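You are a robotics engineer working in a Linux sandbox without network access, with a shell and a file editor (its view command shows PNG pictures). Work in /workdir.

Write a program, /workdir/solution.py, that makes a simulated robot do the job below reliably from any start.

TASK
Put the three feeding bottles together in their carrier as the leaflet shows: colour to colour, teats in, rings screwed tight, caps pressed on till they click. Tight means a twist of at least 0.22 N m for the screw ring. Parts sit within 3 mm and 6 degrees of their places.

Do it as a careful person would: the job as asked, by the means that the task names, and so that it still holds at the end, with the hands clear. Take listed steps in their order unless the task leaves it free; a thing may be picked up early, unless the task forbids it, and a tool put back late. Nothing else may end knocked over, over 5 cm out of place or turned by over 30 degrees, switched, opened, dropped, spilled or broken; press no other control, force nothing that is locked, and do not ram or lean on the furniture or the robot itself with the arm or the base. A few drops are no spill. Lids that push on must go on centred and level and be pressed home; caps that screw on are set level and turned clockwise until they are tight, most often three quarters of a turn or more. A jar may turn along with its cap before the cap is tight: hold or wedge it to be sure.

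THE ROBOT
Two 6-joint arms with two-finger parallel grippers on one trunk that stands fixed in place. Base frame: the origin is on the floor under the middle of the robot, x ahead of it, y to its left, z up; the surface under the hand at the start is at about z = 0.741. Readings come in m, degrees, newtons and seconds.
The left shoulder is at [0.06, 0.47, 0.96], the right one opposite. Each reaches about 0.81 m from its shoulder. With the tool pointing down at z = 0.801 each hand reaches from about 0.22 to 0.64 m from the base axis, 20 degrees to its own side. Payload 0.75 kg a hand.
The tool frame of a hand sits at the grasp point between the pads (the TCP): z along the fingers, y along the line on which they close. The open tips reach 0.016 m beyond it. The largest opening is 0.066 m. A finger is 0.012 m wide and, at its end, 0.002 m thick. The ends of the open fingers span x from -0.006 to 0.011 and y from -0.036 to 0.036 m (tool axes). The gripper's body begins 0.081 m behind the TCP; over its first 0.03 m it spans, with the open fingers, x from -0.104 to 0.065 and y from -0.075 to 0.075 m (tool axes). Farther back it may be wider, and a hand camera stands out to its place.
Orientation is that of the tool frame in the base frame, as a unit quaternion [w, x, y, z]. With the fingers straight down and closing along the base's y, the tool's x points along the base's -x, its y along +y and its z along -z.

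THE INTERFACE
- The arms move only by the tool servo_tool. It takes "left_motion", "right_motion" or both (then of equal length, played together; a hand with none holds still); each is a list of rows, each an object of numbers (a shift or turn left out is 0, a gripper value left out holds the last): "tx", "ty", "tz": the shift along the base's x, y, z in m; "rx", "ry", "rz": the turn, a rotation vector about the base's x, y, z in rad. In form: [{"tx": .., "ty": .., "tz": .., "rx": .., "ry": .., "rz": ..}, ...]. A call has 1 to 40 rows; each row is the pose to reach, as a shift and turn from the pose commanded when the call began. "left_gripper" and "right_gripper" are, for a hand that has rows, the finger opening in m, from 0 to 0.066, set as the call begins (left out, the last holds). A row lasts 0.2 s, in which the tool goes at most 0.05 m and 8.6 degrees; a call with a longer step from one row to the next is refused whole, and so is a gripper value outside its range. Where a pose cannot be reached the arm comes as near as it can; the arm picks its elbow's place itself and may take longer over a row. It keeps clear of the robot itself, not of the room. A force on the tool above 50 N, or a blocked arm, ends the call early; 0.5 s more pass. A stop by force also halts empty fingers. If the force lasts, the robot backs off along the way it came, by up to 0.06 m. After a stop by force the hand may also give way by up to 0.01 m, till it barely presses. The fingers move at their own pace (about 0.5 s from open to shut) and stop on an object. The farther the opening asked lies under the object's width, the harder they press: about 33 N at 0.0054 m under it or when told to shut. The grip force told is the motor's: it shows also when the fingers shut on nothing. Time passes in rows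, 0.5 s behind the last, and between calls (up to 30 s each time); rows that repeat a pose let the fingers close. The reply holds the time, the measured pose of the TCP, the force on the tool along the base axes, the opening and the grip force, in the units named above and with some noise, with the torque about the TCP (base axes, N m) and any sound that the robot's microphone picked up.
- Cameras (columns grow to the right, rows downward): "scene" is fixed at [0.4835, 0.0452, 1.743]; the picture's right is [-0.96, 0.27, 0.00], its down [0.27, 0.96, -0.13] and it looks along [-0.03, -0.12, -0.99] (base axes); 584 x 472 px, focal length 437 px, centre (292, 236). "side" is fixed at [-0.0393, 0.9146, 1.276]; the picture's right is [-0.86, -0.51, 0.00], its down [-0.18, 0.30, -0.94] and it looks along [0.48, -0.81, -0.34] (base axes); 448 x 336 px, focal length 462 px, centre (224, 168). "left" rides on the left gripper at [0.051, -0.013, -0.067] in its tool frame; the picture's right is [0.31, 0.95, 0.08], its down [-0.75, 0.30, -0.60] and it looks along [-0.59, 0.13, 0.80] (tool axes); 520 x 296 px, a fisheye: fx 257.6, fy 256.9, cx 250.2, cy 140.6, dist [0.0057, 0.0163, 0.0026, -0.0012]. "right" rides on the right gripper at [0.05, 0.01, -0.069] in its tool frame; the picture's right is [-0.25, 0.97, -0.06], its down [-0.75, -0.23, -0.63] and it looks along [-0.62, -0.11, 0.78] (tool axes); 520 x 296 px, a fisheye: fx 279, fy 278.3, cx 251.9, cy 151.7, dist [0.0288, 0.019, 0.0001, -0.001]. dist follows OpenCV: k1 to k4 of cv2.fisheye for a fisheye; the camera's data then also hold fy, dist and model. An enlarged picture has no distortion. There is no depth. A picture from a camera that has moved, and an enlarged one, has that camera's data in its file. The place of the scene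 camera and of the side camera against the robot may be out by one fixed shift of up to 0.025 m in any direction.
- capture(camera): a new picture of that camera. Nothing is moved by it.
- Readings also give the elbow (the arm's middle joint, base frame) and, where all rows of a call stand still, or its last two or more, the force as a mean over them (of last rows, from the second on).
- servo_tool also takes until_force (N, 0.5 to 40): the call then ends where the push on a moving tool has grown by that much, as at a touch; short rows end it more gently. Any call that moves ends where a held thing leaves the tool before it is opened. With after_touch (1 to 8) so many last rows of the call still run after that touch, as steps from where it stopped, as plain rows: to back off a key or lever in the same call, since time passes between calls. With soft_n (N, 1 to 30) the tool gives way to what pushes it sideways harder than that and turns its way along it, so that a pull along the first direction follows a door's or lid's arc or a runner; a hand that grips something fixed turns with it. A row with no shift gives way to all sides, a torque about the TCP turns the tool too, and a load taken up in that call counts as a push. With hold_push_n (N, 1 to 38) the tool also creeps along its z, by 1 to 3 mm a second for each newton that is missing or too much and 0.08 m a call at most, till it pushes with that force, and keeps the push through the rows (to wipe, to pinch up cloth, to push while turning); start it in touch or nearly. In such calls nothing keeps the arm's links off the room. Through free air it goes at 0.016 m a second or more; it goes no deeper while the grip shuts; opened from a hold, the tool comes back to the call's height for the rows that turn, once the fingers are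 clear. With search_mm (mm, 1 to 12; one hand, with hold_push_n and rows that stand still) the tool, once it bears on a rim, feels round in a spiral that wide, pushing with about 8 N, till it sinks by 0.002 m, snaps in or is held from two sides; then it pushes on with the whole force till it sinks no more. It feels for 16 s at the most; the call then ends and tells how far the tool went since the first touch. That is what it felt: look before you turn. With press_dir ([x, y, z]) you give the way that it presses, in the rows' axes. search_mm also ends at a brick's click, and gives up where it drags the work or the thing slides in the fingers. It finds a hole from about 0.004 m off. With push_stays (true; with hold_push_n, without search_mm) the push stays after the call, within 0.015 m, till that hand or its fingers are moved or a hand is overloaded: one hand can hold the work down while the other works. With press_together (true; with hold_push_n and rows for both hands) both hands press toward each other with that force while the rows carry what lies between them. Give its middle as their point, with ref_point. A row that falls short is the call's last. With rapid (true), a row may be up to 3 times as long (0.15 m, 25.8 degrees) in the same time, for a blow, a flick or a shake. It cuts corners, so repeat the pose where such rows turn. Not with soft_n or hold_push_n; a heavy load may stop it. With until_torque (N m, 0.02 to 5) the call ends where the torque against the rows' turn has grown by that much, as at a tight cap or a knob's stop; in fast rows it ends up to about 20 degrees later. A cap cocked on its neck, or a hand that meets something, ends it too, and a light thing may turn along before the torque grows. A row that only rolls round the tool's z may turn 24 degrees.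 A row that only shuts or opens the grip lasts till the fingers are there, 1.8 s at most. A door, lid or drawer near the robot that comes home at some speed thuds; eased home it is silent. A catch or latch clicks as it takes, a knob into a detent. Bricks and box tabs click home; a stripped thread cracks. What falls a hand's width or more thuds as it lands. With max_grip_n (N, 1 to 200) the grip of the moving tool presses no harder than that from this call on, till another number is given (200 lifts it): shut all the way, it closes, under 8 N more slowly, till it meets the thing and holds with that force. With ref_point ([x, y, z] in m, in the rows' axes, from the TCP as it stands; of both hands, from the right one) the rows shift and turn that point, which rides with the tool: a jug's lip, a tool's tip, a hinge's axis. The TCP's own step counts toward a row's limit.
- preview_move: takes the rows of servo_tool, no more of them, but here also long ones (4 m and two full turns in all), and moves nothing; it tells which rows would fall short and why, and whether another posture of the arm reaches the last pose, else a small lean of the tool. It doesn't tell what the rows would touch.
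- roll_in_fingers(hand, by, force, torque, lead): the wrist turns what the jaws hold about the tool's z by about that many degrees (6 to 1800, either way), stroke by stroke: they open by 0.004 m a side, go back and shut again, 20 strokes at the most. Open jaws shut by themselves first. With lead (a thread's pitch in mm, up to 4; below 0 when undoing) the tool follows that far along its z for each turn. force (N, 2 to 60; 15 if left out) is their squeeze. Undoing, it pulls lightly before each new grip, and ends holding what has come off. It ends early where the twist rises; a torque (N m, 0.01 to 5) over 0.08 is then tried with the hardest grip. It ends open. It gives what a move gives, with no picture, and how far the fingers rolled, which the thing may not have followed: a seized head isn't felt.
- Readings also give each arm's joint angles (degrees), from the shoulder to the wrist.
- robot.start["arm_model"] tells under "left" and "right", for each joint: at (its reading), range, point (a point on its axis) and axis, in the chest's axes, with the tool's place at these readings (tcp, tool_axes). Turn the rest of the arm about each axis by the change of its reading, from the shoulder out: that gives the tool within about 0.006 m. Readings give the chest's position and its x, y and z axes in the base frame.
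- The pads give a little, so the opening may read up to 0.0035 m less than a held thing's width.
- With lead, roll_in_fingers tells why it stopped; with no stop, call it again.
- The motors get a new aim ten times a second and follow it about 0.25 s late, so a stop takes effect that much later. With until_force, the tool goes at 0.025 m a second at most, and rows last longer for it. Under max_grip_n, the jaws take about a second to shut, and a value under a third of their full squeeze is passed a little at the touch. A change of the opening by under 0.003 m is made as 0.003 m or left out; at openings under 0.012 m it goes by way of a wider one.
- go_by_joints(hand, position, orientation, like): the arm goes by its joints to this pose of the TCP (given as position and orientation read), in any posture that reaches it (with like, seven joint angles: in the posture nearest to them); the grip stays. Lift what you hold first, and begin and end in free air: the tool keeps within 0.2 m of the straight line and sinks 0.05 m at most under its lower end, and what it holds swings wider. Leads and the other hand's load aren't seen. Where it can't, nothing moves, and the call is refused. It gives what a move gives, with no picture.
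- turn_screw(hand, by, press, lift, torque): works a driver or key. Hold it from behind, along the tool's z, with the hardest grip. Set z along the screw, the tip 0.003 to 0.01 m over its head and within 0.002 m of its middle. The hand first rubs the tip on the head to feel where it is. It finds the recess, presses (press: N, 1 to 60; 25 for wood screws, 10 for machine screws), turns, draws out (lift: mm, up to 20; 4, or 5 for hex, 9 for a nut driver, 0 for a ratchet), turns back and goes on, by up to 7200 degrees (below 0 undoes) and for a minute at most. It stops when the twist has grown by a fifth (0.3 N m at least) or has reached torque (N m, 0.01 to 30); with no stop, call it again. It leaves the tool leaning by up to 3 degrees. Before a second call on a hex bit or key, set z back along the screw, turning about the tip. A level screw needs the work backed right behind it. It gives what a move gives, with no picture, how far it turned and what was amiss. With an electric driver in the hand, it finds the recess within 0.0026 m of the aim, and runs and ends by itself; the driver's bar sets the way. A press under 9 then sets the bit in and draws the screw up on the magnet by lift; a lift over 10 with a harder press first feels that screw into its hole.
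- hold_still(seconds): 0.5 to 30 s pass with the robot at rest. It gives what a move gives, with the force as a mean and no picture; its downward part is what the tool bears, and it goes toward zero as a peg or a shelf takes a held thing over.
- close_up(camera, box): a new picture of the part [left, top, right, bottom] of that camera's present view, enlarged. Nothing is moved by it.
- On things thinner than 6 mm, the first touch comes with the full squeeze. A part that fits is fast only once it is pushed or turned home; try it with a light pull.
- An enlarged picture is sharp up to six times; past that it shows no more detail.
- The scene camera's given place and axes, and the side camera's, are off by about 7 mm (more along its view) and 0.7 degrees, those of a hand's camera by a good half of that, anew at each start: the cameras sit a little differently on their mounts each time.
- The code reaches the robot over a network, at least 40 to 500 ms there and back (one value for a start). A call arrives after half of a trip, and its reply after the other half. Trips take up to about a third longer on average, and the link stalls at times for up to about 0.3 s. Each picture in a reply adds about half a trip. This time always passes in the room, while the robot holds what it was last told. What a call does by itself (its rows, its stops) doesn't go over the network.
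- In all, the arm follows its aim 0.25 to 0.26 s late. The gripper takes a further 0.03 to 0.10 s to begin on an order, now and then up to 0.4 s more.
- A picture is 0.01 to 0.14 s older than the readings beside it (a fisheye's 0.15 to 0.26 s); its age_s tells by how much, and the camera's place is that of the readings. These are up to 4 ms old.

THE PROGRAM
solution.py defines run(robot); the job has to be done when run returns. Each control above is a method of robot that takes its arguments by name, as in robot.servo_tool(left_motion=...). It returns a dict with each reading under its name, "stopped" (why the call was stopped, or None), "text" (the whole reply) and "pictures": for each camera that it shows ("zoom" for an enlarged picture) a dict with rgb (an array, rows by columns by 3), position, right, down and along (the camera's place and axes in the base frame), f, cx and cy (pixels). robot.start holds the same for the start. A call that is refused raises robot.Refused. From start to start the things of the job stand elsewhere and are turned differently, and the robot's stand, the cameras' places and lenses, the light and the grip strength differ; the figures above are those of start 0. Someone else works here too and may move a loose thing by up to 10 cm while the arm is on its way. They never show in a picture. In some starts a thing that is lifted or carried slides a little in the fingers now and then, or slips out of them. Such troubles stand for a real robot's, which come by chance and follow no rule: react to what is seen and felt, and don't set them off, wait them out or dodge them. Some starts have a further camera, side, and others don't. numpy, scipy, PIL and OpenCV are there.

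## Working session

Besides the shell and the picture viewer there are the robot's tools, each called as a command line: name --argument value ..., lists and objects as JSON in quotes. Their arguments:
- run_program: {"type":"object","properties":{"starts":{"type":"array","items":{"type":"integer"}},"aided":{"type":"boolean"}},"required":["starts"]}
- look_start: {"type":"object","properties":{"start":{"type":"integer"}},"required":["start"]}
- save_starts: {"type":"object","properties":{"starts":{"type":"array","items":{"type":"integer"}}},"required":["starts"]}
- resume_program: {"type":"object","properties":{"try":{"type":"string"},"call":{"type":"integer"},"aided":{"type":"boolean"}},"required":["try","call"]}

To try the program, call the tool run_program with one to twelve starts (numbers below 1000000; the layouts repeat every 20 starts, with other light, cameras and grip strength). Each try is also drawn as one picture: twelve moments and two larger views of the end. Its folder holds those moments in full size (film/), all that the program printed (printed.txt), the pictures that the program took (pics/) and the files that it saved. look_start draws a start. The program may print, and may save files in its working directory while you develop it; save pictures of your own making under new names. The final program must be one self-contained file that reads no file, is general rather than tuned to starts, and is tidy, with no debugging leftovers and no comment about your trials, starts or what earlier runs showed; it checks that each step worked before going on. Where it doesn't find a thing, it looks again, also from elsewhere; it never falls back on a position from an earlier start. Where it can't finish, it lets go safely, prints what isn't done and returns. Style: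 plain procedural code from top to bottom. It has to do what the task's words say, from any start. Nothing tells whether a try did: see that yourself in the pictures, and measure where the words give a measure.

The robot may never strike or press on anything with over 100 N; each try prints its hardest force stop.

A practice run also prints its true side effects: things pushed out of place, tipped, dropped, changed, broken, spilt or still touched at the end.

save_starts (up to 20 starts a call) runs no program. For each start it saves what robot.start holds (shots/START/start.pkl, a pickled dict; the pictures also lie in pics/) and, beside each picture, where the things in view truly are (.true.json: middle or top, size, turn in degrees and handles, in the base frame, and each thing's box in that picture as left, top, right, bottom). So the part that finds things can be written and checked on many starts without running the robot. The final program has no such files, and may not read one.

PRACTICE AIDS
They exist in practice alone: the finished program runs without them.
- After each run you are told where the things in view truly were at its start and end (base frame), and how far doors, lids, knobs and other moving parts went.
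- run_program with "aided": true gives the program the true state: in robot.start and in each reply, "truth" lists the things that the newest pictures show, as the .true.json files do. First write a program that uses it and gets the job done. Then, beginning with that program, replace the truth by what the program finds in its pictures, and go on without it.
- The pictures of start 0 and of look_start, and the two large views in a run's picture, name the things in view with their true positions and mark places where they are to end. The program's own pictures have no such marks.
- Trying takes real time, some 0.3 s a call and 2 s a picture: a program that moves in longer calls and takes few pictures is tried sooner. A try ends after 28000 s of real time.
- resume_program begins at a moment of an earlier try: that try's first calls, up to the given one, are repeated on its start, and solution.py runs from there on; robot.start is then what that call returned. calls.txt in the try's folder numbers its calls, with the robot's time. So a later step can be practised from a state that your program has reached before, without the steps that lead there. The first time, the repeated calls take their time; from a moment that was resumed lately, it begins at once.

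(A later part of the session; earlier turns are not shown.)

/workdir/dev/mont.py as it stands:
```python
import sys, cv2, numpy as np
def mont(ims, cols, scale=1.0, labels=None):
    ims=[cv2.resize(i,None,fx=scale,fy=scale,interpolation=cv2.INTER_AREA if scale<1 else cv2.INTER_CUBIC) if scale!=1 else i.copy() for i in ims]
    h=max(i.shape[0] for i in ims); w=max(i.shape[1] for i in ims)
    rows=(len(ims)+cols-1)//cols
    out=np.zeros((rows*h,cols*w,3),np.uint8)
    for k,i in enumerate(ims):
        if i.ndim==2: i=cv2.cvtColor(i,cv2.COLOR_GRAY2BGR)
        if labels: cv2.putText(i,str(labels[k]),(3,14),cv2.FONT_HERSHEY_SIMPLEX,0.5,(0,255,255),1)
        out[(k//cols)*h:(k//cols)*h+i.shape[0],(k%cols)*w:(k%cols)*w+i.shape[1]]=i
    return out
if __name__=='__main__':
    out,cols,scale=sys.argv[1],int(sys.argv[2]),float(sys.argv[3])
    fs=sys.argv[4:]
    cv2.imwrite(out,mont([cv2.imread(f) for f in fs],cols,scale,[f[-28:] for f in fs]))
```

```bash
cd /workdir && cat src/p6_plan.py src/p7_find.py
```

```text
# ---------------------------------------------------------------- room to move

HAND_BOXES = np.array([[[-104, -75, -112], [66, 75, -81]], [[-135, -75, -260], [66, 75, -112]]]) * MM
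CAMERA_RADIUS = 17 * MM
TRAY_RIM = 11 * MM
LEAFLET_SLOPE = 1.45
ELBOW_ROOM = 20 * MM


def leaflet_points(job):
    """Points of the leaflet, which slopes up and away from its foot."""
    cells, eye, origin = CELLS[::3, ::3][job.table.leaflet[::3, ::3]], job.overview.pose[:3, 3], job.carrier.home[:3, 3]
    if len(cells) < 20:
        return np.zeros((0, 3))
    distances = norm(cells - origin, axis=1)
    foot = cells[distances < distances.min() + 0.03].mean(0)
    away = (foot - origin) / norm(foot - origin)
    behind = (cells - origin) @ away - distances.min() + 0.01
    along = LEAFLET_SLOPE * behind / (eye[2] - LEAFLET_SLOPE * (eye - cells) @ away)
    points = cells + along[:, None] * (eye - cells)
    return points[(behind > 0) & (norm(points - foot, axis=1) < 0.42)]


def furniture_points(job):
    rims = CELLS[job.table.trays & ~smoothed(job.table.trays, cv2.MORPH_ERODE, 2 * CELL)]
    return np.vstack([rims, leaflet_points(job)])


def skin_points(job, things):
    return np.vstack([np.zeros((0, 3)), *(apply(thing.pose, job.size * thing.shape.skin) for thing in things)])


def hand_things(job, arm, gap):
    """The fingers and what they hold, in the tool's frame."""
    return fingers(job, np.eye(4), gap) + ([make_thing(arm.held.kind, "white", arm.hold)] if arm.held else [])


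def crowding(job, arm, tools, gap, touching=None):
    """For each tool pose, how badly the hand and what it holds lack room: 0 with room enough, 1 in touch.
    The fingers and what they hold may touch the things named, and then also the table."""
    others = [thing for thing in job.things if thing is not arm.held and thing not in (touching or [])]
    points = np.vstack([job.furniture, skin_points(job, others)])
    middle = tools[:, :3, 3].mean(0)
    near = norm(points - middle, axis=1) < norm(tools[:, :3, 3] - middle, axis=1).max() + 0.24
    points = apply(inv(tools), np.vstack([points[near], middle - Z])).astype(np.float32)
    everything = np.concatenate([points, apply(inv(tools), skin_points(job, touching or []))], 1)
    camera = camera_in_tool(arm)[:3, 3]
    rooms = [norm(everything - camera, axis=-1).min(1) - CAMERA_RADIUS,
             apply(tools, camera[None])[:, 0, 2] - CAMERA_RADIUS - TRAY_FLOOR]
    for low, high in HAND_BOXES:
        rooms += [np.maximum(low - everything, everything - high).max(-1).min(1),
                  apply(tools, np.array(list(product(*zip(low, high)))))[..., 2].min(1) - TRAY_FLOOR]
    for thing in hand_things(job, arm, gap):
        rooms.append(distance_to_thing(job, thing, points).min(1))
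        lowest = apply(tools, skin_points(job, [thing]))[..., 2].min(1)
        rooms.append(lowest - TRAY_RIM if touching is None else lowest + ELBOW_ROOM)
    return (np.maximum(1 - np.array(rooms) / ELBOW_ROOM, 0) ** 3).sum(0)


def within_reach(arm, pose):
    """The pose, drawn in toward the shoulder as far as it takes to reach it."""
    inward = -turn(Z, bearing(pose[:3, 3] - arm.shoulder))[:3, 0]
    poses = shift(np.outer(np.arange(0, 0.3, 4 * MM), inward)) @ pose
    return poses[np.argmax(strain(arm, poses) < 0.9)]


def best_of(job, arm, tools, costs, gap, touching=None, count=60):
    """The most promising tool poses, best first, with their costs raised by their strain and their lack of room."""
    rolls = joints_for(arm, tools)[:, 5]
    costs = costs + strain(arm, tools) + 0.03 * abs(rolls - joints_now(job, arm)[5]) + (abs(rolls) > 160 * DEG)
    chosen = np.argsort(costs)[:count]
    costs = costs[chosen] + 4 * crowding(job, arm, tools[chosen], gap, touching)
    return tools[chosen[np.argsort(costs)]], np.sort(costs)


def travel(job, arm, goal, gap=None):
    """Takes the hand to the goal, over whatever stands in the way; an empty hand takes on the gap."""
    gap = None if arm.held else gap
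    ends = tool_now(job, arm), goal
    best = Record(cost=np.inf)
    for height in np.arange(min(end[2, 3] for end in ends), 0.34, 0.03):
        route = [within_reach(arm, raised(end, height - end[2, 3])) for end in ends if height > end[2, 3]] + [goal]
        path = path_through(arm, [ends[0], *route], 0.02)
        lengths = norm(np.diff(np.vstack([ends[0][:3, 3], path[:, :3, 3]]), axis=0), axis=1) + 3 * MM
        lack = lengths @ crowding(job, arm, path, max(gap or 0, gap_now(job, arm)))
        if 20 * lack + lengths.sum() < best.cost:
            best = Record(cost=20 * lack + lengths.sum(), route=route, lack=lack)
        if lengths.sum() >= best.cost:
            break
    if best.lack > 0.004: print('      travel lack %.3f' % best.lack)  #D
    go(job, arm, best.route, 0.03 if arm.held else 0.04, gap=gap)


def sight_share(job, arm, tools, thing, gap):
    """For each tool pose, how much of a thing the hand's camera sees."""
    points = skin_points(job, [thing])
    points = points[::len(points) // 30]
    lens = Record(**{**vars(arm.last_view), "pose": camera_in_tool(arm)})
    local = apply(inv(tools), points)
    rays = unit(lens.pose[:3, 3] - local)
    others = [other for other in job.things if other not in (thing, arm.held, job.carrier, *stack_under(job, thing))]
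    seen = (in_picture(lens, pixels(lens, local)).ravel()
            & unblocked(job, np.vstack(local), np.vstack(rays), hand_things(job, arm, gap))
            & unblocked(job, np.tile(points, (len(tools), 1)), np.vstack(rays @ inv(tools[:, :3, :3])), others))
    return seen.reshape(len(tools), -1).mean(1)


def viewpoint(job, arm, anchor, thing, gap):
    """A pose a little back from the anchor, with room enough, from which the hand's camera sees most of a thing."""
    *offsets, tilts = grid([-0.03, 0, 0.025, 0.05, 0.09, 0.14], [0, -0.04, 0.04], [-0.03, -0.055, -0.085],
                           np.array([0, 20, 40]) * DEG)
    offsets = np.column_stack(offsets)
    tools = anchor @ turn(Y, tilts) @ shift(offsets)
    costs = (4 * norm(offsets * [1.5, 1.5, 1], axis=1) + 0.5 * tilts
             + 3 * np.maximum(0.95 - sight_share(job, arm, tools, thing, gap), 0) ** 1.5)
    return best_of(job, arm, tools, costs, gap)[0][0]


# ---------------------------------------------------------------- where to grip and where to work

POCKET_FLOOR = 8 * MM
SEAT_HEIGHTS = {"teat": 90.3 * MM, "ring": 93.5 * MM, "cap": 102 * MM}
TIGHT_RING = 87 * MM
ALL_ROUND = turn(Z, np.arange(0, 360, 15) * DEG)
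QUARTERS = ALL_ROUND[::6]
TILTS = np.array([0, 8, 16, 23, 29, 35, 42, 52, 62, -16, -29, -45, -60]) * DEG
CARRIER_WALLS = np.vstack([shift(np.column_stack(grid([-113, -39, 39, 113], 0, 22)) * MM) @ QUARTERS[1],
                           shift(np.column_stack(grid([-78, 0, 78], [-35.5, 35.5], 22)) * MM)])
GRIPS = {
    "carrier": Record(sites=np.vstack(CARRIER_WALLS @ QUARTERS[::2, None]), spins=QUARTERS[:1],
                      opening=0.045, force=200, least=0.006, width=0.024, soft=False),
    "bottle": Record(sites=raised(ALL_ROUND, 90 * MM), spins=QUARTERS,
                     opening=0.060, force=200, least=0.028, width=0.040, soft=False),
    "teat": Record(sites=raised(ALL_ROUND, 33 * MM), spins=ALL_ROUND,
                   opening=0.035, force=9, least=0.003, width=0.0112, soft=True),
    "ring": Record(sites=raised(ALL_ROUND, 9.5 * MM), spins=ALL_ROUND,
                   opening=0.066, force=200, least=0.038, width=0.051, soft=False),
    "cap": Record(sites=raised(ALL_ROUND, 12 * MM), spins=ALL_ROUND,
                  opening=0.066, force=15, least=0.036, width=0.049, soft=True),
}


def part_of(job, kind, pocket):
    return next(part for part in job.parts if (part.kind, part.pocket) == (kind, pocket))


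def scaled(job, poses):
    return shift((job.size - 1) * poses[..., :3, 3]) @ poses


def seat_of(job, part):
    """The pose in which a part is to be let go."""
    if part.kind == "bottle":
        place = (COLOURS.index(part.pocket) - 1) * POCKET_PITCH * MM * X + POCKET_FLOOR * Z
        return job.carrier.pose @ shift(job.size * place)
    return part_of(job, "bottle", part.pocket).pose @ shift(job.size * SEAT_HEIGHTS[part.kind] * Z)


def gripping(sites, tilts):
    """The tool poses that grip at sites, closing along their y, tilted about it from straight down their z."""
    return sites @ turn(Y, np.pi - tilts) @ shift(-PAD)


def reach_cost(arm, points, tilts):
    """How awkward it is for an arm to get to points with the best of these outward tilts."""
    sites = shift(points) @ turn(Z, bearing(points - arm.shoulder))
    return np.min([strain(arm, gripping(sites, tilt)) + tilt ** 2 for tilt in tilts], axis=0)


def nearest_arm(job, thing):
    return min(job.arms, key=lambda arm: norm((thing.pose[:3, 3] - arm.shoulder)[:2]))


def plan_grasp(job, thing, target, arms):
    """The arm and the tool pose that take a thing most easily and can also set it down at the target."""
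    grip = GRIPS[thing.kind]
    sites, tilts = grid(range(len(grip.sites)), TILTS)
    holds = gripping(scaled(job, grip.sites)[sites], tilts)
    plans = []
    for arm in arms:
        placings = raised(target, 0.04) @ grip.spins[:, None] @ holds
        rolls = joints_for(arm, placings)[..., 5] - joints_for(arm, thing.pose @ holds)[:, 5]
        later = (strain(arm, placings) + 9 * (abs(rolls) > np.pi)).min(0)
        lifted = strain(arm, raised(thing.pose, 0.06) @ holds)
        costs = tilts ** 2 + 8 * norm(grip.sites[sites, :2, 3], axis=1) + np.minimum(later, 9) + np.minimum(lifted, 2) / 2
        tools, costs = best_of(job, arm, thing.pose @ holds, costs, grip.opening, [thing, *stack_under(job, thing)])
        plans.append(Record(arm=arm, tool=tools[0], cost=costs[0]))
    plan = min(plans, key=lambda plan: plan.cost)
    print('   grasp', plan.arm.side, 'cost %.2f tilt %.0f strain %.2f crowd %.2f' % (plan.cost, 180 - lean(plan.tool) / DEG, strain(plan.arm, plan.tool), crowding(job, plan.arm, plan.tool[None], grip.opening, [thing])[0]), (joints_for(plan.arm, plan.tool) / DEG).round())  #D
    if plan.cost > 9:
        raise Setback(f"no hand can get at the {thing.colour} {thing.kind}")
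    return plan.arm, plan.tool


def stack_under(job, part):
    """The other parts that are aboard in the same pocket."""
    return [other for other in job.things if other.aboard and other.pocket == part.pocket and other is not part]


def work_cost(job, poses):
    """For each pose of the carrier, how awkward the work that is left would be there."""
    tops = apply(poses, job.size * (np.outer([-1, 0, 1], POCKET_PITCH * MM * X) + 0.16 * Z))
    bringers = [arm for arm in job.arms if any(nearest_arm(job, part) is arm for part in job.parts if not part.aboard)]
    costs = [reach_cost(arm, tops, TILTS[:4]) for arm in bringers]
    costs.append(np.min([reach_cost(arm, tops, [0]) for arm in job.arms if arm.mounted], axis=0))
    return np.max(costs, axis=(0, 2))


def slide_way(job):
    """The poses through which the carrier slides, past the trays, to a bare spot where the work is easy."""
    carrier = job.carrier
    under = distance_to_thing(job, carrier, CELLS + 0.01 * Z) < 0.03
    free = smoothed((job.table.bare | under) & ~job.table.trays, cv2.MORPH_ERODE, 0.03)
    depths = CELL * cv2.distanceTransform((~free).astype(np.uint8), cv2.DIST_L2, 3)
    offsets = CELLS[::3, ::3][free[::3, ::3]] - carrier.pose[:3, 3]
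    places, angles = grid(np.flatnonzero(norm(offsets, axis=1) < 0.45), np.arange(-90, 91, 15) * DEG)
    costs = (work_cost(job, shift(offsets[places]) @ carrier.pose @ turn(Z, angles))
             + 0.5 * norm(offsets[places], axis=1) + 0.1 * abs(angles))
    chosen = np.argsort(costs)[:800]
    shares = np.linspace(0, 1, 13)[1:, None]
    ways = shift(shares[..., None] * offsets[places[chosen]]) @ carrier.pose @ turn(Z, shares ** 2 * angles[chosen])
    intrusions = at_cells(depths, apply(ways, job.size * carrier.shape.skin[::4])).max(-1)
    best = np.argmin(costs[chosen] + 10 * intrusions.max(0) + 40 * intrusions[-1])
    print('   slide', offsets[places[chosen[best]]][:2] * 1000, round(angles[chosen[best]] / DEG), 'work %.2f' % work_cost(job, ways[-1:, best])[0], 'overlap', (intrusions[:, best] * 1000).round())  #D
    return ways[:, best]


# ---------------------------------------------------------------- finding everything

PARKINGS = np.array([55, 88, 0]) * DEG
# Looks over the table with a hand: share of the way from the parts to the carrier, tilt out and aside, roll, range.
OVERLOOKS = ((0.3, 0, 0, 0, 0.22), (0.6, 0, 0, -100, 0.22), (0.6, -15, 20, -30, 0.22), (0.3, 30, 0, 0, 0.22),
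             (0.3, 15, -20, 40, 0.24), (0.6, 0, 0, 110, 0.22), (0.6, 30, 20, -20, 0.28), (0.3, 0, -20, -60, 0.3))
FAIR_SUPPORT = 0.35


def park(job, arm, angle=PARKINGS[0]):
    """Draws the hand back to beside its shoulder."""
    inward = turn(Z, -np.sign(arm.shoulder[1]) * angle)
    pose = shift(ROUGH_BASE + arm.shoulder) @ inward @ shift([0.17, 0, 0.03]) @ turn(Y, np.pi)
    if norm((tool_now(job, arm) - pose)[:3, 3]) > 0.05:
        travel(job, arm, pose)


def make_way_for(job, arm):
    park(job, job.arms[arm.side == "left"])


def overlooks(job, arm, things):
    """Views of the hand's camera from all sides over these things and the carrier."""
    make_way_for(job, arm)
    halves = np.array_split([thing.pose[:3, 3] * [1, 1, 0] for thing in things], min(2, len(things)))
    for number, (share, tilt, aside, roll, distance) in enumerate(OVERLOOKS):
        aim = (1 - share) * halves[number * len(halves) // len(OVERLOOKS)].mean(0) + share * job.carrier.pose[:3, 3]
        attitude = (turn(Z, bearing(aim - arm.shoulder)) @ turn(X, aside * DEG) @ turn(Y, np.pi - tilt * DEG)
                    @ turn(Z, roll * DEG))
        ahead = apply(arm.mount, np.outer(np.arange(distance, 1, 0.01), [0, -0.25, 1]))
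        tools = shift(aim + 0.02 * Z) @ attitude @ shift(-ahead)
        travel(job, arm, within_reach(arm, tools[np.argmax(tools[:, 2, 3] > 0.17)]))
        view = hand_view(job, arm)
        cells = CELLS[(norm(CELLS - aim, axis=-1) < 0.25) & ~job.table.leaflet]
        view.cells = cells[in_picture(view, pixels(view, cells))]
        yield view


def looks_around(job):
    """Sets of views to search in: the scene camera's with the arms parked one way or another, then the hands'."""
    for angle in PARKINGS:
        for arm in job.arms:
            park(job, arm, angle)
        yield scene_views(job)
    for arm in job.arms:
        known = [thing for thing in missing(job) if thing.pose is not None] or job.things
        if arm.mounted and not arm.held:
            yield from ([view] for view in overlooks(job, arm, known))


def guess_size(job, views):
    """A first measure of how large the things are, against their shapes."""
    for kind, doubt in (("ring", 0.05), ("carrier", 0.02)):
        found = search(job, views, missing(job, kind), STANDING[kind], doubt)
        job.size *= np.mean([probe.larger for probe in found] or [1])
    job.things = []


def cargo(job):
    return [part for part in job.parts if part.aboard]


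def align_carrier(job, view):
    return refit(job, view, [job.carrier, *cargo(job)], job.carrier.pose, [4, 4, 0, 0, 0, 2])


def find_carrier(job, views):
    """Finds the carrier where it was, or else anywhere; the parts aboard go with it."""
    before = job.carrier.pose
    if before is not None:
        view = min(views, key=lambda view: off_centre(view, before[None, :3, 3]))
        if align_carrier(job, view) > SURE_SUPPORT:
            job.things += [job.carrier, *cargo(job)]
            return
    before = job.carrier.pose
    if search(job, views, [job.carrier], STANDING["carrier"]):
        for part in cargo(job):
            part.pose = job.carrier.pose @ inv(before) @ part.pose
        job.things += cargo(job)


def survey(job):
    """Finds anew everything that isn't in a hand."""
    if resumed(job): return  #D
    known = job.things
    for number, views in enumerate(looks_around(job)):
        if number == 0:
            job.things = [arm.held for arm in job.arms if arm.held]
        if not known:
            job.views += views
            if number == 0:
                guess_size(job, views)
        if missing(job, "carrier"):
            find_carrier(job, views)
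        for kind in ("ring", "teat", "bottle", "cap"):
            if missing(job, kind):
                search(job, views, missing(job, kind), STANDING[kind])
        print(' missing', [(t.kind, t.colour) for t in missing(job)])  #D
        if not missing(job):
            break
    if missing(job, "carrier"):
        raise Setback("the carrier is nowhere to be seen")
    if job.carrier.home is None:
        job.carrier.home = job.carrier.pose
    job.furniture = furniture_points(job)


def calibrate(job):
    """Measures where the scene camera and each arm that has work to do truly stand, by looking at the things."""
    for view in job.views:
        view.flow = camera_flow(job, view, np.eye(4))
        note_sightings(job, view, 3)
    adjust(job, job.views)
    for arm in job.arms:
        own = [part for part in job.parts if part in job.things and nearest_arm(job, part) is arm]
        for view in overlooks(job, arm, own) if own else ():
            arm.mounted = arm.mounted or mount_camera(job, view)
            if register(job, view):
                job.views.append(view)
                adjust(job, job.views)
        if own and not (arm.mounted and sum(view.arm is arm for view in job.views) >= 4):
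            raise Setback(f"the {arm.side} hand's pictures don't match the scene camera's")
    for reach in (3, 2):
        for view in job.views:
            note_sightings(job, view, reach)
        adjust(job, job.views)
    job.overview.pose = camera_pose(job, job.overview)
    job.table = map_table(job.overview)
    job.furniture = furniture_points(job)
    job.calibrated = True
    note_calibration(job)  #D
```

```bash
cd /workdir && cat src/p8_hands.py src/p9_job.py; cat dev/log.py; cat dev/ed.py
```

```text
# ---------------------------------------------------------------- picking and placing

CREEP = 7 * MM
# Heights over its place from which a thing is lowered, and at which it is looked at once more.
ENTRIES = {"bottle": (62, 38), "teat": (40, 16), "ring": (52, 16), "cap": (44, 16)}


def name_of(thing):
    return f"{thing.pocket} {thing.kind}" if thing.pocket else thing.kind


def descend(job, arm, goal):
    """Lowers the tool in short steps, each of which also works off most of the sideways miss that the joints'
    friction leaves. Returns how far above the goal it ends."""
    way = (tool_now(job, arm) - goal)[2, 3]
    if way > 22 * MM or arm.lagging[1] <= 0:
        go(job, arm, [raised(goal, min(10 * MM, 0.6 * way))], CREEP)
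    allowance = (tool_now(job, arm) - goal)[2, 3] + 3 * MM
    while True:
        miss = ((tool_now(job, arm) - goal) @ (arm.hold if arm.held else shift(PAD)))[:3, 3]
        note_step_down(job, arm, miss)  #D
        drop = min(5 * MM, miss[2], allowance)
        if drop < 1 * MM:
            print()  #D
            return miss[2]
        allowance -= drop
        if servo(job, arm, [np.r_[np.clip(-0.7 * miss[:2], -1.5 * MM, 1.5 * MM), -drop, 0, 0, 0]])["stopped"]:
            raise Setback(f"the {arm.side} arm was stopped: {job.reading['stopped']}")


def close_on(job, arm, thing):
    grip = GRIPS[thing.kind]
    set_gap(job, arm, 0, grip.force)
    print('      gap %.1f force %.0f' % (gap_now(job, arm) * 1000, job.reading[arm.side + '_grip_force']))  #D
    if not grip.least < gap_now(job, arm) < grip.width + 5 * MM:
        raise Setback(f"the fingers shut to {gap_now(job, arm) / MM:.0f} mm at the {name_of(thing)}")


def take_hold(job, thing, target):
    """Grips a thing in such a way that it can be brought to the target; returns the arm that holds it."""
    arm, tool = plan_grasp(job, thing, target, [arm for arm in job.arms if arm.mounted])
    opening = GRIPS[thing.kind].opening
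    make_way_for(job, arm)
    travel(job, arm, viewpoint(job, arm, tool @ shift(-0.025 * Z), thing, opening), opening)
    hold = inv(tool) @ thing.pose
    if refit(job, hand_view(job, arm), [thing], shift(middle_of(job, thing)),
             [3, 3, 0, 0, 0, 5 * thing.shape.angular]) < FAIR_SUPPORT:
        raise Setback(f"the {name_of(thing)} isn't where it was")
    tool = thing.pose @ inv(hold)
    go(job, arm, [tool @ shift(-0.045 * Z), tool @ shift(-0.022 * Z)], 2 * CREEP)
    go(job, arm, [tool], CREEP)
    note_move(job, arm, tool)  #D
    if norm((tool_now(job, arm) - tool)[:3, 3]) > 7 * MM:
        raise Setback(f"the {arm.side} hand stopped short of the {name_of(thing)}")
    close_on(job, arm, thing)
    arm.held, arm.hold = thing, inv(tool_now(job, arm)) @ thing.pose
    arm.hold[1, 3] = hold[1, 3]
    return arm


def pick_up(job, part):
    arm = take_hold(job, part, seat_of(job, part))
    rise = ENTRIES[part.kind][0] * MM if part.aboard else 0.03
    part.home, part.aboard = part.home if part.aboard else part.pose, False
    go(job, arm, [raised(tool_now(job, arm), rise)], 2 * CREEP)
    return arm


def release(job, arm):
    relax(job, arm)
    opening, arm.held = GRIPS[arm.held.kind].opening, None
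    set_gap(job, arm, opening)
    go(job, arm, [tool_now(job, arm) @ shift(-0.04 * Z)], 2 * CREEP)


def look_at_hold(job, arm):
    """Sees how the held thing sits in the fingers, which squeeze it if it is soft; returns the view."""
    view, tool, thing = hand_view(job, arm), tool_now(job, arm), arm.held
    grip = GRIPS[thing.kind]
    if gap_now(job, arm) < grip.least:
        raise Setback(f"the {name_of(thing)} has left the fingers")
    squeeze = min((gap_now(job, arm) + 0.5 * MM) / (job.size * grip.width), 1) if grip.soft else 1
    squeezed = inv(arm.hold) @ np.diag([1, squeeze, 1, 1]) @ arm.hold
    thing.pose = tool @ arm.hold @ squeezed
    support = refit(job, view, [thing], tool @ shift(PAD), [1.5, 0.7, 1.5, 2, 5, 2])
    thing.pose = thing.pose @ inv(squeezed)
    if support < FAIR_SUPPORT:
        raise Setback(f"the {name_of(thing)} doesn't sit in the fingers as it should")
    arm.hold = inv(tool) @ thing.pose
    return view


def look_at_seat(job, view, part):
    """Fits the carrier, and then what stands in the part's pocket, as far as the view shows them."""
    if shows(job, view, job.carrier) and align_carrier(job, view) < FAIR_SUPPORT:
        raise Setback("the carrier isn't where it was")
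    stack = [other for other in cargo(job) if other.pocket == part.pocket]
    if any(shows(job, view, other) for other in stack):
        if refit(job, view, stack, stack[0].pose, [1, 1, 0.7, 0.4, 0.4, 0]) < 0.7 * FAIR_SUPPORT:
            raise Setback(f"the {name_of(stack[-1])} isn't where it was")


def placing_pose(job, arm, target, touching):
    """The easiest tool pose that has the held thing at the target."""
    grip = GRIPS[arm.held.kind]
    tools = target @ grip.spins @ inv(arm.hold)
    tools, costs = best_of(job, arm, tools, np.minimum(strain(arm, raised(tools, 0.05)), 2), grip.opening, touching)
    print('   place cost %.2f' % costs[0], (joints_for(arm, tools[0]) / DEG).round())  #D
    if costs[0] > 9:
        raise Setback(f"the {name_of(arm.held)} can't be set down as it is held")
    return tools[0]


def set_down(job, arm, target):
    """Sets the held thing down on the table or a tray."""
    thing, tool = arm.held, placing_pose(job, arm, target, [])
    travel(job, arm, raised(tool, 0.04))
    descend(job, arm, raised(tool, -1 * MM))
    release(job, arm)
    thing.pose = raised(thing.pose, (target - thing.pose)[2, 3])


def lower_to_seat(job, arm, part):
    """Lowers the held part, guided by a look from afar and one from close by; tells whether it came right down."""
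    entry, near = np.array(ENTRIES[part.kind]) * MM
    under = [job.carrier, *stack_under(job, part)]
    tool = placing_pose(job, arm, seat_of(job, part), under)
    spin = inv(seat_of(job, part)) @ tool @ arm.hold

    def over(height):
        return raised(seat_of(job, part), height) @ spin @ inv(arm.hold)

    travel(job, arm, viewpoint(job, arm, over(entry - 0.03), under[-1], gap_now(job, arm)))
    look_at_seat(job, look_at_hold(job, arm), part)
    travel(job, arm, over(entry))
    descend(job, arm, over(near))
    look_at_seat(job, look_at_hold(job, arm), part)
    if part.kind != "bottle" or descend(job, arm, over(near / 2)) < 4 * MM:
        descend(job, arm, over(-1 * MM))
    look_at_hold(job, arm)
    miss = inv(seat_of(job, part)) @ part.pose
    print('      down', (miss[:3, 3] * 1000).round(1), 'lean %.1f' % (lean(miss) / DEG))  #D
    if miss[2, 3] < 2.2 * MM and lean(miss) < 3.5 * DEG:
        return True
    go(job, arm, [raised(tool_now(job, arm), entry - miss[2, 3])], CREEP)
    return False


def put_on(job, arm, part):
    """Sets the held part into its pocket or on its bottle."""
    make_way_for(job, arm)
    look_at_hold(job, arm)
    if not any(lower_to_seat(job, arm, part) for _ in range(3)):
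        raise Setback(f"the {name_of(part)} doesn't go down to its place")
    release(job, arm)
    part.aboard, part.pose = True, seat_of(job, part)


def sits_right(job, arm, part):
    """Looks whether a part that is aboard sits centred, level and far enough down."""
    make_way_for(job, arm)
    tool = tool_now(job, arm)
    top = point_of(job, part, part.shape.height)
    if norm(tool[:3, 3] - top) > 0.08:
        tool = upright_over(arm, top, 0)
    travel(job, arm, viewpoint(job, arm, shift(top - tool[:3, 3]) @ tool @ shift(-PAD), part, 0.066), 0.066)
    view = hand_view(job, arm)
    if shows(job, view, job.carrier) and align_carrier(job, view) < 0.7 * FAIR_SUPPORT:
        raise Setback("the carrier isn't where it was")
    for doubts in ([2, 2, 2, 3, 3, 2], [5, 5, 4, 15, 15, 5], [3, 3, 3, 8, 8, 3]):
        support = refit(job, view, [part], shift(middle_of(job, part)), doubts)
        if support > SURE_SUPPORT + 0.15:
            break
    if support < FAIR_SUPPORT:
        part.aboard = False
        raise Setback(f"the {name_of(part)} isn't on its place")
    miss = inv(seat_of(job, part)) @ part.pose
    print('      miss', (miss[:3, 3] * 1000).round(1), 'lean %.1f' % (lean(miss) / DEG))  #D
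    return norm(miss[:2, 3]) < 3.5 * MM and miss[2, 3] < 3 * MM and lean(miss) < 6 * DEG


def bring_carrier_near(job):
    """Slides the carrier, if need be, to where the hands can work on all three pockets. It is too heavy to lift."""
    carrier = job.carrier
    if work_cost(job, carrier.pose[None])[0] < 0.7 or cargo(job):
        return
    for arm in job.arms:
        if arm.held:
            set_down(job, arm, arm.held.home)
    way = slide_way(job)
    arm = take_hold(job, carrier, way[-1])
    for stretch in np.split(way, 3):
        go(job, arm, stretch @ inv(arm.hold), 2 * CREEP)
        note_move(job, arm, stretch[-1] @ inv(arm.hold), true_of(job, carrier))  #D
    release(job, arm)
    carrier.pose = shift(carrier.pose[:3, 3] * [1, 1, 0]) @ turn(Z, bearing(carrier.pose[:3, 0]))
    travel(job, arm, viewpoint(job, arm, tool_now(job, arm), carrier, gap_now(job, arm)))
    if refit(job, hand_view(job, arm), [carrier], carrier.pose, [6, 6, 0, 0, 0, 6]) < SURE_SUPPORT:
        raise Setback("the carrier hasn't followed the hand")
    if work_cost(job, carrier.pose[None])[0] > 0.7:
        raise Setback("the carrier is still hard to reach")


def holder_of(job, thing):
    return next((arm for arm in job.arms if arm.held is thing), None)


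# ---------------------------------------------------------------- screwing and pressing

ROLL_LIMIT = 166 * DEG
THREAD_PITCH = 3 * MM
LEAST_TURN = 300 * DEG
SNUG_TORQUE = 0.14
TIGHT_TORQUE = 0.36


def upright_over(arm, point, roll):
    """The tool straight down, with its fingertips round a point and its last joint at this roll."""
    tool = shift(point + PAD[2] * Z) @ turn(Y, np.pi)
    return tool @ turn(Z, roll - joints_for(arm, tool)[5])


def upright_arm(job, part):
    """The arm that comes straight down on a part most easily; one that is there already is preferred."""
    top = point_of(job, part, 0.06)
    return min((arm for arm in job.arms if arm.mounted),
               key=lambda arm: reach_cost(arm, top, [0]) + 0.5 * norm(tool_now(job, arm)[:3, 3] - top))


def bear_down(job, arm, axis, push, by=0.0, pace=0.04, **options):
    """Pushes down along a vertical axis, turning clockwise by an angle; False if that was stopped."""
    roll = joints_now(job, arm)[5]
    by = min(by, ROLL_LIMIT - roll)
    height = tool_now(job, arm)[2, 3] - PAD[2] - THREAD_PITCH * by / (360 * DEG)
    whole = move(job, arm, [upright_over(arm, np.r_[axis[:2], height], roll + by)], pace, push, **options)
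    note_move(job, arm, upright_over(arm, np.r_[axis[:2], height], joints_now(job, arm)[5]), 'push %d roll %.0f' % (push, joints_now(job, arm)[5] / DEG))  #D
    return whole


def twist_now(job, arm):
    return job.reading[arm.side + "_torque"][2]


def turn_ring(job, arm, ring, axis):
    """One stroke with the gripped ring: briskly while it runs free; once it is snug slowly, and bearing down so that
    the carrier doesn't turn along. Tells whether it came tight."""
    for _ in range(12):
        if joints_now(job, arm)[5] > ROLL_LIMIT - 4 * DEG:
            break
        if ring.snug:
            bear_down(job, arm, axis, 20)
            whole = bear_down(job, arm, axis, 20, 25 * DEG, 3 * MM,
                              until_torque=max(TIGHT_TORQUE - twist_now(job, arm), 0.05))
            if twist_now(job, arm) > TIGHT_TORQUE:
                return True
        else:
            whole = bear_down(job, arm, axis, 7, ROLL_LIMIT, until_torque=SNUG_TORQUE)
        ring.snug = not whole or twist_now(job, arm) > 0.7 * SNUG_TORQUE
    return False


def screw_tight(job, ring):
    """Screws a ring down, stroke by stroke, until the twist shows that it is tight."""
    arm = upright_arm(job, ring)
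    make_way_for(job, arm)
    travel(job, arm, upright_over(arm, point_of(job, ring, 0.055), -ROLL_LIMIT), 0.066)
    for _ in range(5):
        look_at_seat(job, hand_view(job, arm), ring)
        axis = point_of(job, ring, 8 * MM)
        if descend(job, arm, upright_over(arm, axis, -ROLL_LIMIT)) > 4 * MM:
            raise Setback(f"the fingers don't get down round the {name_of(ring)}")
        close_on(job, arm, ring)
        tight = turn_ring(job, arm, ring, axis)
        stroke = joints_now(job, arm)[5] + ROLL_LIMIT
        ring.turned += stroke
        ring.pose = raised(seat_of(job, ring), -THREAD_PITCH * min(ring.turned / (360 * DEG), 2.2))
        relax(job, arm)
        set_gap(job, arm, 0.066)
        print('      turned %.0f' % (ring.turned / DEG), true_of(job, ring))  #D
        if tight:
            break
        go(job, arm, [upright_over(arm, axis + 10 * MM * Z, -ROLL_LIMIT)])
    go(job, arm, [raised(tool_now(job, arm), 0.045)], 2 * CREEP)
    if not tight or ring.turned < LEAST_TURN or not sits_right(job, arm, ring):
        raise Setback(f"the {name_of(ring)} isn't screwed home after {ring.turned / DEG:.0f} degrees")
    ring.pose = raised(seat_of(job, ring), job.size * (TIGHT_RING - SEAT_HEIGHTS["ring"]))


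def press_home(job, cap):
    """Presses on a cap's top with the fingertips, harder and harder, until it clicks."""
    arm = upright_arm(job, cap)
    make_way_for(job, arm)
    roll = joints_now(job, arm)[5]
    travel(job, arm, upright_over(arm, point_of(job, cap, cap.shape.height + 0.025), roll), 0.066)
    look_at_seat(job, hand_view(job, arm), cap)
    axis = point_of(job, cap, cap.shape.height) - PAD[0] * tool_now(job, arm)[:3, 0]
    set_gap(job, arm, 0.013)
    descend(job, arm, upright_over(arm, axis + 2 * MM * Z, roll))
    for push in range(6, 42, 5):
        bear_down(job, arm, axis, push)
        if clicked(job):
            break
    relax(job, arm)
    go(job, arm, [raised(tool_now(job, arm), 0.02)], 2 * CREEP)
    if not clicked(job) or not sits_right(job, arm, cap):
        raise Setback(f"the {name_of(cap)} hasn't clicked home")


def clicked(job):
    return "snap" in job.sounds or "click" in job.sounds


# ---------------------------------------------------------------- the job

MOST_SETBACKS = 16


def make_job(robot):
    job = Record(robot=robot, reading=robot.start, chance=np.random.default_rng(0), sounds="",
                 arms=[make_arm(robot.start, side) for side in ("left", "right")],
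                 errors=np.zeros(36), size=1.0, views=[], calibrated=False, things=[], furniture=np.zeros((0, 3)),
                 carrier=make_thing("carrier", "white", None),
                 parts=[make_thing(kind, PLAIN.get(kind, colour), None, colour)
                        for kind, colour in product(("bottle", "teat", "ring", "cap"), COLOURS)])
    job.arms[0].errors, job.arms[1].errors, job.scene_errors = np.split(job.errors, [15, 30])
    return job


def fit_part(job, part):
    """Puts one part on its place and makes it fast."""
    if part not in job.things:
        raise Setback(f"the {name_of(part)} is nowhere to be seen")
    if not (part.aboard and sits_right(job, upright_arm(job, part), part)):
        arm = holder_of(job, part) or pick_up(job, part)
        put_on(job, arm, part)
        if not sits_right(job, arm, part):
            raise Setback(f"the {name_of(part)} sits askew")
    part.pose = seat_of(job, part)
    if part.kind == "ring":
        screw_tight(job, part)
    if part.kind == "cap":
        press_home(job, part)
    part.done, job.sounds = True, ""


def work(job):
    """Finds the things and does what is left to do, in the leaflet's order."""
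    survey(job)
    if not job.calibrated:
        calibrate(job)
    for part in job.parts:
        if not part.done:
            note_step(job, name_of(part))  #D
            bring_carrier_near(job)
            fit_part(job, part)


def back_off(job):
    """Takes the hands out of touch; a hand keeps a thing only if its fingers still show that it is there."""
    for arm in job.arms:
        if arm.held and gap_now(job, arm) < GRIPS[arm.held.kind].least:
            job.things.remove(arm.held)
            arm.held = None
        if arm.held is job.carrier:
            arm.held = None
        tool = tool_now(job, arm)
        if tool[2, 3] < 0.2:
            relax(job, arm)
            if not arm.held:
                set_gap(job, arm, min(gap_now(job, arm) + 0.02, 0.066))
            move(job, arm, [within_reach(arm, raised(tool, 0.04))], 2 * CREEP)


def let_go(job):
    """Puts down what the hands still hold, and takes them clear."""
    for arm in job.arms:
        try:
            if arm.held:
                set_down(job, arm, arm.held.home)
            park(job, arm)
        except (Setback, job.robot.Refused) as setback:
            print(f"While clearing the {arm.side} hand: {setback}")


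def run(robot):
    job = make_job(robot)
    job = resume(job)  #D
    for _ in range(MOST_SETBACKS):
        try:
            work(job)
            break
        except (Setback, robot.Refused) as setback:
            print(f"Setback: {setback}")
            if note_setback(job): break  #D
            back_off(job)
    let_go(job)
    undone = [name_of(part) for part in job.parts if not part.done]
    print("Not done: " + ", ".join(undone) if undone else "All three bottles are put together.")


import pickle as _pickle, time as _time, os as _os
np.set_printoptions(precision=1,suppress=True,linewidth=200)
_out=open('out.txt','w')
_say=print
D=Record(LOG=[],map=None,resumed=False,setbacks=0,truth=[],n=0,im=None,view=None,base=0,job=None,ids={})
def print(*a,**k):
    _say(*a,**k,file=_out,flush=True)
    if a and str(a[0]).startswith(('Setback','Not done','All three','While')): _say(str(a[0])[:130])
_KIND={'bottle carrier':'carrier','feeding bottle':'bottle','bottle teat':'teat','screw ring':'ring','teat cap':'cap'}
def _mine(x):
    k,b,dz=D.map; c=(x['centre'][0]+1j*x['centre'][1])*k+b
    return np.array([c.real,c.imag,x['centre'][2]+dz])
def true_of(job,t):
    T=[x for x in D.truth if _KIND.get(x['name'])==t.kind]
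    if not T or D.map is None: return ''
    m=middle_of(job,t); x=min(T,key=lambda x:norm(_mine(x)-m))
    return 'E%s tilt %d/%.0f'%(((m-_mine(x))*1000).round(1),x['tilt'],lean(t.pose)/DEG)+(' yaw %.0f'%((bearing(t.pose[:3,0])/DEG-np.angle(D.map[0])/DEG-x['yaw']+45)%90-45) if t.shape.angular else '')
def note_calibration(job):
    print('\nsize %.4f'%job.size,*[(a.errors[:9]*np.repeat([1/DEG,1000],[6,3])).round(1) for a in job.arms])
    T=[x for n,k,r in D.LOG[1:] for x in r.get('truth') or [] if x['name'] in _KIND]
    if not T: return
    A=np.array([middle_of(job,t) for t in job.things]); B=np.array([min((x['centre'] for x in T if _KIND[x['name']]==t.kind),key=lambda c:norm(c[:2]-a[:2])) for t,a in zip(job.things,A)])
    a,b=A[:,:2]@[1,1j],B[:,:2]@[1,1j]; k=np.vdot(b-b.mean(),a-a.mean()); k/=abs(k)
    D.map=k,a.mean()-k*b.mean(),np.mean(A[:,2]-B[:,2]); print('map residual %.1f'%(abs(a-k*b-D.map[1]).max()*1000))
_BGR=dict(pink=(255,0,255),blue=(255,0,0),green=(0,160,0),yellow=(0,0,255),white=(0,0,0))
def note_fit(job,view,things,lines,frame,before):
    if view is not D.view:
        D.view=view; D.n=len(D.LOG)-1+D.base; D.im=np.ascontiguousarray((view.rgb[...,::-1]*255).astype(np.uint8)); D.lines={}
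    for l in lines: D.lines[id(l.thing)]=pixels(view,job.size*l.points,l.thing.pose),_BGR[l.thing.colour]
    im=D.im.copy()
    for P,col in D.lines.values():
        for p in P:
            if abs(p).max()<3000: cv2.circle(im,tuple(int(x) for x in np.round(p*16)),14,col,-1,cv2.LINE_AA,4)
    cv2.imwrite('f%03d.jpg'%D.n,im,[cv2.IMWRITE_JPEG_QUALITY,92])
    d=untwist(inv(frame)@things[0].pose@inv(before)@frame)*np.repeat([1000,1/DEG],3); t=things[0] if things[0].kind=='carrier' else things[-1]
    print('    #%d fit %s%s sup %.2f share %.2f d%s'%(D.n,'held ' if any(a.held is t for a in job.arms) else '',t.kind+'+'*(len(things)>1),support_of(lines),sum(l.share for l in lines if l.thing is t),d.round(1)),true_of(job,t))
def note_move(job,arm,goal,tag=''):
    r=job.reading
    print('      [%d] %s off%s F%s T%.2f g%.1f'%(len(D.LOG)-1+D.base,tag,(steps_from(goal,tool_now(job,arm))*np.repeat([1000,1/DEG],3)).round(1),np.round(r.get(arm.side+'_mean force',r[arm.side+'_wrist_force'])),r[arm.side+'_torque'][2],gap_now(job,arm)*1000))
def note_step_down(job,arm,miss):
    print(' (%.1f %.1f %.1f|%.0f)'%(*(miss*1000),job.reading[arm.side+'_wrist_force'][2]),end='')
def _slim(job):
    keep=job.robot,job.views; job.robot=None; job.views=[]
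    _pickle.dump((job,D.map),open('job%03d.pkl'%(len(D.LOG)-1+D.base),'wb')); job.robot,job.views=keep
def note_step(job,name):
    print('==== %s call %d t %.0f'%(name,len(D.LOG)-1+D.base,job.reading['t'])); _slim(job)
    if name==OPT.get('until'): raise SystemExit
def note_setback(job):
    D.setbacks+=1; print('     at call',len(D.LOG)-1+D.base); _slim(job); return D.setbacks>=OPT.get('setbacks',99)
def resume(job):
    D.job=job
    if not OPT.get('resume'): return job
    old,D.map=_pickle.load(open(OPT['resume'],'rb')); old.robot=job.robot; D.resumed=not OPT.get('survey'); D.base=int(OPT['resume'][-7:-4]); D.job=old
    if 'left_position' in job.robot.start0: old.reading=job.robot.start0
    old.arms[0].errors,old.arms[1].errors,old.scene_errors=np.split(old.errors,[15,30])
    for a,b in [(old,job),*zip(old.arms,job.arms),*zip([old.carrier,*old.parts],[job.carrier,*job.parts])]:
        for k,v in vars(b).items():
            if k=='shape' or not hasattr(a,k): setattr(a,k,v)
    if OPT.get('survey'): back_off(old)
    return old
def resumed(job):
    r=D.resumed; D.resumed=False; return r
_run=run
def run(robot):
    start=robot.start
    if OPT.get('resume'): start=_pickle.load(open(_os.path.dirname(OPT['resume'])+'/log.pkl','rb'))[0][2]
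    LOG=D.LOG; LOG.append(('start',{},start))
    def wrap(name):
        def f(**kw):
            r=getattr(robot,name)(**kw); LOG.append((name,kw,r)); D.truth=r.get('truth') or D.truth
            if r.get('stopped') or r.get('heard'): print('      [%d] stopped: %s; heard: %s'%(len(LOG)-1+D.base,(r.get('stopped') or '')[:150],r.get('heard')))
            return r
        return f
    proxy=Record(start=start,start0=robot.start,Refused=robot.Refused,**{n:wrap(n) for n in('servo_tool','capture','close_up','hold_still','preview_move','go_by_joints')})
    try:
        _run(proxy)
        proxy.capture(camera='scene')
    except SystemExit: pass
    except Exception:
        import traceback; print(traceback.format_exc()); raise
    finally:
        _pickle.dump(LOG,open('log.pkl','wb')); _say('cpu %.0f s, calls %d'%(_time.process_time(),len(LOG)))
def ed(f,*pairs):
    import glob
    f=glob.glob('/workdir/src/'+f+'*')[0] if '/' not in f else f
    s=open(f).read()
    for a,b in zip(pairs[::2],pairs[1::2]):
        assert s.count(a)==1,(s.count(a),a)
        s=s.replace(a,b)
    open(f,'w').write(s)
def fn(name,new):
    """replace a top-level function, wherever it is"""
    import glob,re
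    for f in glob.glob('/workdir/src/p*.py'):
        s=open(f).read(); m=re.search(r'^def %s\(.*?(?=\n\n\n|\Z)'%name,s,re.S|re.M)
        if m:
            rest=s[m.end():]
            if new.strip(): s=s[:m.start()]+new.strip('\n')+(rest or '\n')
            else: s=s[:m.start()].rstrip('\n')+(rest or '\n') if not s[:m.start()].rstrip('\n').split('\n')[-1].startswith('# ---') else s[:m.start()]+rest.lstrip('\n')
            open(f,'w').write(s); return
    raise KeyError(name)
```

```bash
cd /workdir && cat dev/h.py; cat dev/t11.py; cat dev/jl.py; cat sb.sh; ls runs | tail -30; nproc; free -g
```

```text
import sys,pickle,glob,time,os
sys.path.insert(0,'/workdir/dev')
from mont import mont
_src=''.join(open(f).read() for f in sorted(glob.glob('/workdir/src/p*.py'))); open('/tmp/all.py','w').write(_src)
exec(compile(_src,'/tmp/all.py','exec'))
np.set_printoptions(precision=2,suppress=True,linewidth=220)
KIND={'bottle carrier':'carrier','feeding bottle':'bottle','bottle teat':'teat','screw ring':'ring','teat cap':'cap'}
def load(name): return pickle.load(open(glob.glob('/workdir/runs/'+name)[0]+'/log.pkl','rb'))
def shots(L):
    """(index, camera, picture, last reading)"""
    last=L[0][2]
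    for i,(n,kw,r) in enumerate(L):
        if n in('capture','close_up'):
            (cam,pic),=r['pictures'].items(); yield i,cam,pic,last
        elif 'left_position' in r: last=r
def dots(view,sets,k=2,im=None):
    if im is None: im=cv2.resize((view.rgb[...,::-1]*255).astype(np.uint8),None,fx=k,fy=k,interpolation=cv2.INTER_CUBIC)
    for P,col in sets:
        for p in P:
            if abs(p).max()<3000: cv2.circle(im,tuple(int(x) for x in np.round(((p+.5)*k-.5)*16)),18,col,-1,cv2.LINE_AA,4)
    return im
def fake_job(L):
    S=list(shots(L)); z=iter([s for s in S if s[1]=='zoom'])
    robot=Record(capture=lambda camera:{'pictures':{'scene':S[0][2]}},close_up=lambda camera,box:{'pictures':{'zoom':next(z)[2]}})
    job=Record(size=1.0,errors=np.zeros(36),scene_errors=np.zeros(6),robot=robot,things=[],chance=np.random.default_rng(0),reading=L[0][2],arms=[make_arm(L[0][2],h) for h in('left','right')])
    link(job); return job
def link(job): job.arms[0].errors,job.arms[1].errors,job.scene_errors=np.split(job.errors,[15,30])
def fake_survey(job):
    whole,views=scene_views(job); busy=CELLS[job.table.busy]
    d=np.array([norm((pixels(v,busy)-v.extent/2)/v.extent,axis=1) for v in views]).argmin(0)
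    for k,v in enumerate(views): v.cells=busy[d==k]
    for k in('ring','carrier','teat','bottle','cap'):
        f=search(job,views,[make_thing(k,c,None) for c in dict(teat=['yellow']*3,carrier=['white']).get(k,COLOURS)],STANDING[k],dict(ring=.05,carrier=.02).get(k,.012))
        if k in('ring','carrier'): job.size*=np.mean([p.larger for p in f])
    return whole,views
BGR=dict(pink=(255,0,255),blue=(255,0,0),green=(0,160,0),yellow=(0,0,255),white=(0,0,0))
def overlay(job,v,k=1.5,things=None): return dots(v,[(pixels(v,job.size*l.points,l.thing.pose),BGR[l.thing.colour]) for l in outlines(job,v,things or job.things,50)],k)
STARTS=(100,101,102,103,104,105,106,107,108,109,110,16)
def note_fit(*a): pass
def note_move(*a): pass
def true_of(*a): return ''
def job_at(run,n):
    job,_=pickle.load(open(glob.glob('/workdir/runs/'+run)[0]+'/job%03d.pkl'%n,'rb')); link(job)
    for t in [job.carrier,*job.parts]: t.shape=SHAPES[t.kind]
    return job
from h import *
def load_job(s):
    L=load('017_start%d'%s); old=pickle.load(open('/tmp/cal%d.pkl'%s,'rb')); job=old; link(job)
    i,_,pic,_=next(shots(L)); job.overview=make_view(job,pic); job.table=map_table(job.overview); job.reading=list(shots(L))[-1][3]
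    th=[]
    for k in('carrier','bottle','teat','ring','cap'):
        for n,t in enumerate(t for t in old.things if t.kind==k): th.append(make_thing(k,t.colour,t.pose,COLOURS[n] if k=='teat' else t.colour)); th[-1].home=t.pose
    job.things=th; job.carrier=th[0]; job.parts=th[1:]
    for a in job.arms:
        vs=[v for v in job.views if v.arm is a]; a.mounted=bool(vs); a.last_view=vs[-1] if vs else None; a.pushing=np.zeros(6)
    job.furniture=furniture_points(job); return job
if __name__=='__main__':
  ims=[]
  for s in [int(a) for a in sys.argv[1:]] or STARTS:
    job=load_job(s); t=time.time(); spot=slide_way(job)[-1]; print(s,'now %.2f'%work_cost(job,job.carrier.pose[None])[0],'spot',spot[:2,3],round(bearing(spot[:3,0])/DEG),'%.2f'%work_cost(job,spot[None])[0],'%.1fs'%(time.time()-t))
    arms=[a for a in job.arms if a.mounted]
    T=job.table; im=np.zeros(T.bare.shape+(3,),np.uint8); im[T.bare]=(200,120,60); im[T.trays]=(40,80,140)
    plan_grasp(job,job.carrier,spot,arms); job.carrier.pose=spot
    for p in np.vstack([skin_points(job,job.things),job.furniture]):
        if p[0]<.99: im[int(p[0]/CELL+.5),int((p[1]+1)/CELL+.5)]=(0,255-min(255,int(p[2]*800)),255)
    ims.append(im[::-1,::-1][:,40:-10].copy())
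    import io,contextlib; out=[]
    for p in job.parts:
        f=io.StringIO()
        with contextlib.redirect_stdout(f):
            try: plan_grasp(job,p,seat_of(job,p),arms)
            except Setback: pass
        w=f.getvalue().split(); out.append('%s%s:%s/%s/%s'%(p.kind[0],w[1][0],w[3][:3],w[5],w[9][1:]))
        p.pose=seat_of(job,p); p.aboard=True
    print('    ',*out,'%.1fs'%(time.time()-t))
  cv2.imwrite('v/a.png',mont(ims,4))
from h import *
def track(L,side):
    arm=make_arm(L[0][2],side); cmd=read_pose(L[0][2],side); out=[]
    for i,(n,kw,r) in enumerate(L):
        if n=='servo_tool' and side+'_motion' in kw:
            rows=np.array([[x.get(k,0) for k in('tx','ty','tz','rx','ry','rz')] for x in kw[side+'_motion']])
            P=turn(rows[:,3:])@shift(-cmd[:3,3])@cmd; P[:,:3,3]=cmd[:3,3]+rows[:,:3]
            q0=backward(arm,cmd); cmd=P[-1]
            if r['stopped']: cmd=read_pose(r,side)
            q=backward(arm,read_pose(r,side))
            wrench=np.r_[r.get(side+'_mean force',r[side+'_wrist_force']),r[side+'_torque']]
            w=forward(arm,q+1e-5*np.eye(7,6))@shift(-arm.hand*Z)
            out.append(Record(i=i,rows=np.vstack([q0,backward(arm,P)]),cmd=backward(arm,cmd),q=q,tau=-(steps_from(w[6],w[:6])/1e-5)@wrench,stopped=bool(r['stopped']),t=r['t'],arm=arm,gap=r[side+'_finger_gap']))
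    return out
if __name__=='__main__':
    L=load(sys.argv[1]); T=track(L,sys.argv[2]); a,b=map(int,sys.argv[3:5])
    np.set_printoptions(formatter={'float':lambda x:'%5.2f'%x})
    for p,c in zip(T,T[1:]):
        if a<=c.i<=b: print(c.i,'n%2d'%(len(c.rows)-1),'dc',((c.cmd-p.cmd)/DEG)[:5],'dq',((c.q-p.q)/DEG)[:5],'lead',((c.cmd-c.q)/DEG)[:5],'tau',c.tau[:5])
#!/bin/bash
# sb.sh RUN [lines before] [max]
for f in runs/$1*/out.txt; do echo "######## $f"; grep -m${3:-99} -B${2:-4} -E "^Setback|Traceback" $f | cut -c1-140; done
016_start102
016_start16
017_start100
017_start101
017_start102
017_start103
017_start104
017_start105
017_start106
017_start107
017_start108
017_start109
017_start110
017_start16
018_start100
019_start100
020_start100
021_start100
022_start100
023_start100
024_start101
024_start102
024_start103
025_start103
026_start103
027_start104
027_start105
027_start106
027_start107
027_start108
2
               total        used        free      shared  buff/cache   available
Mem:               3           0           3           0           0           3
Swap:              0           0           0
```

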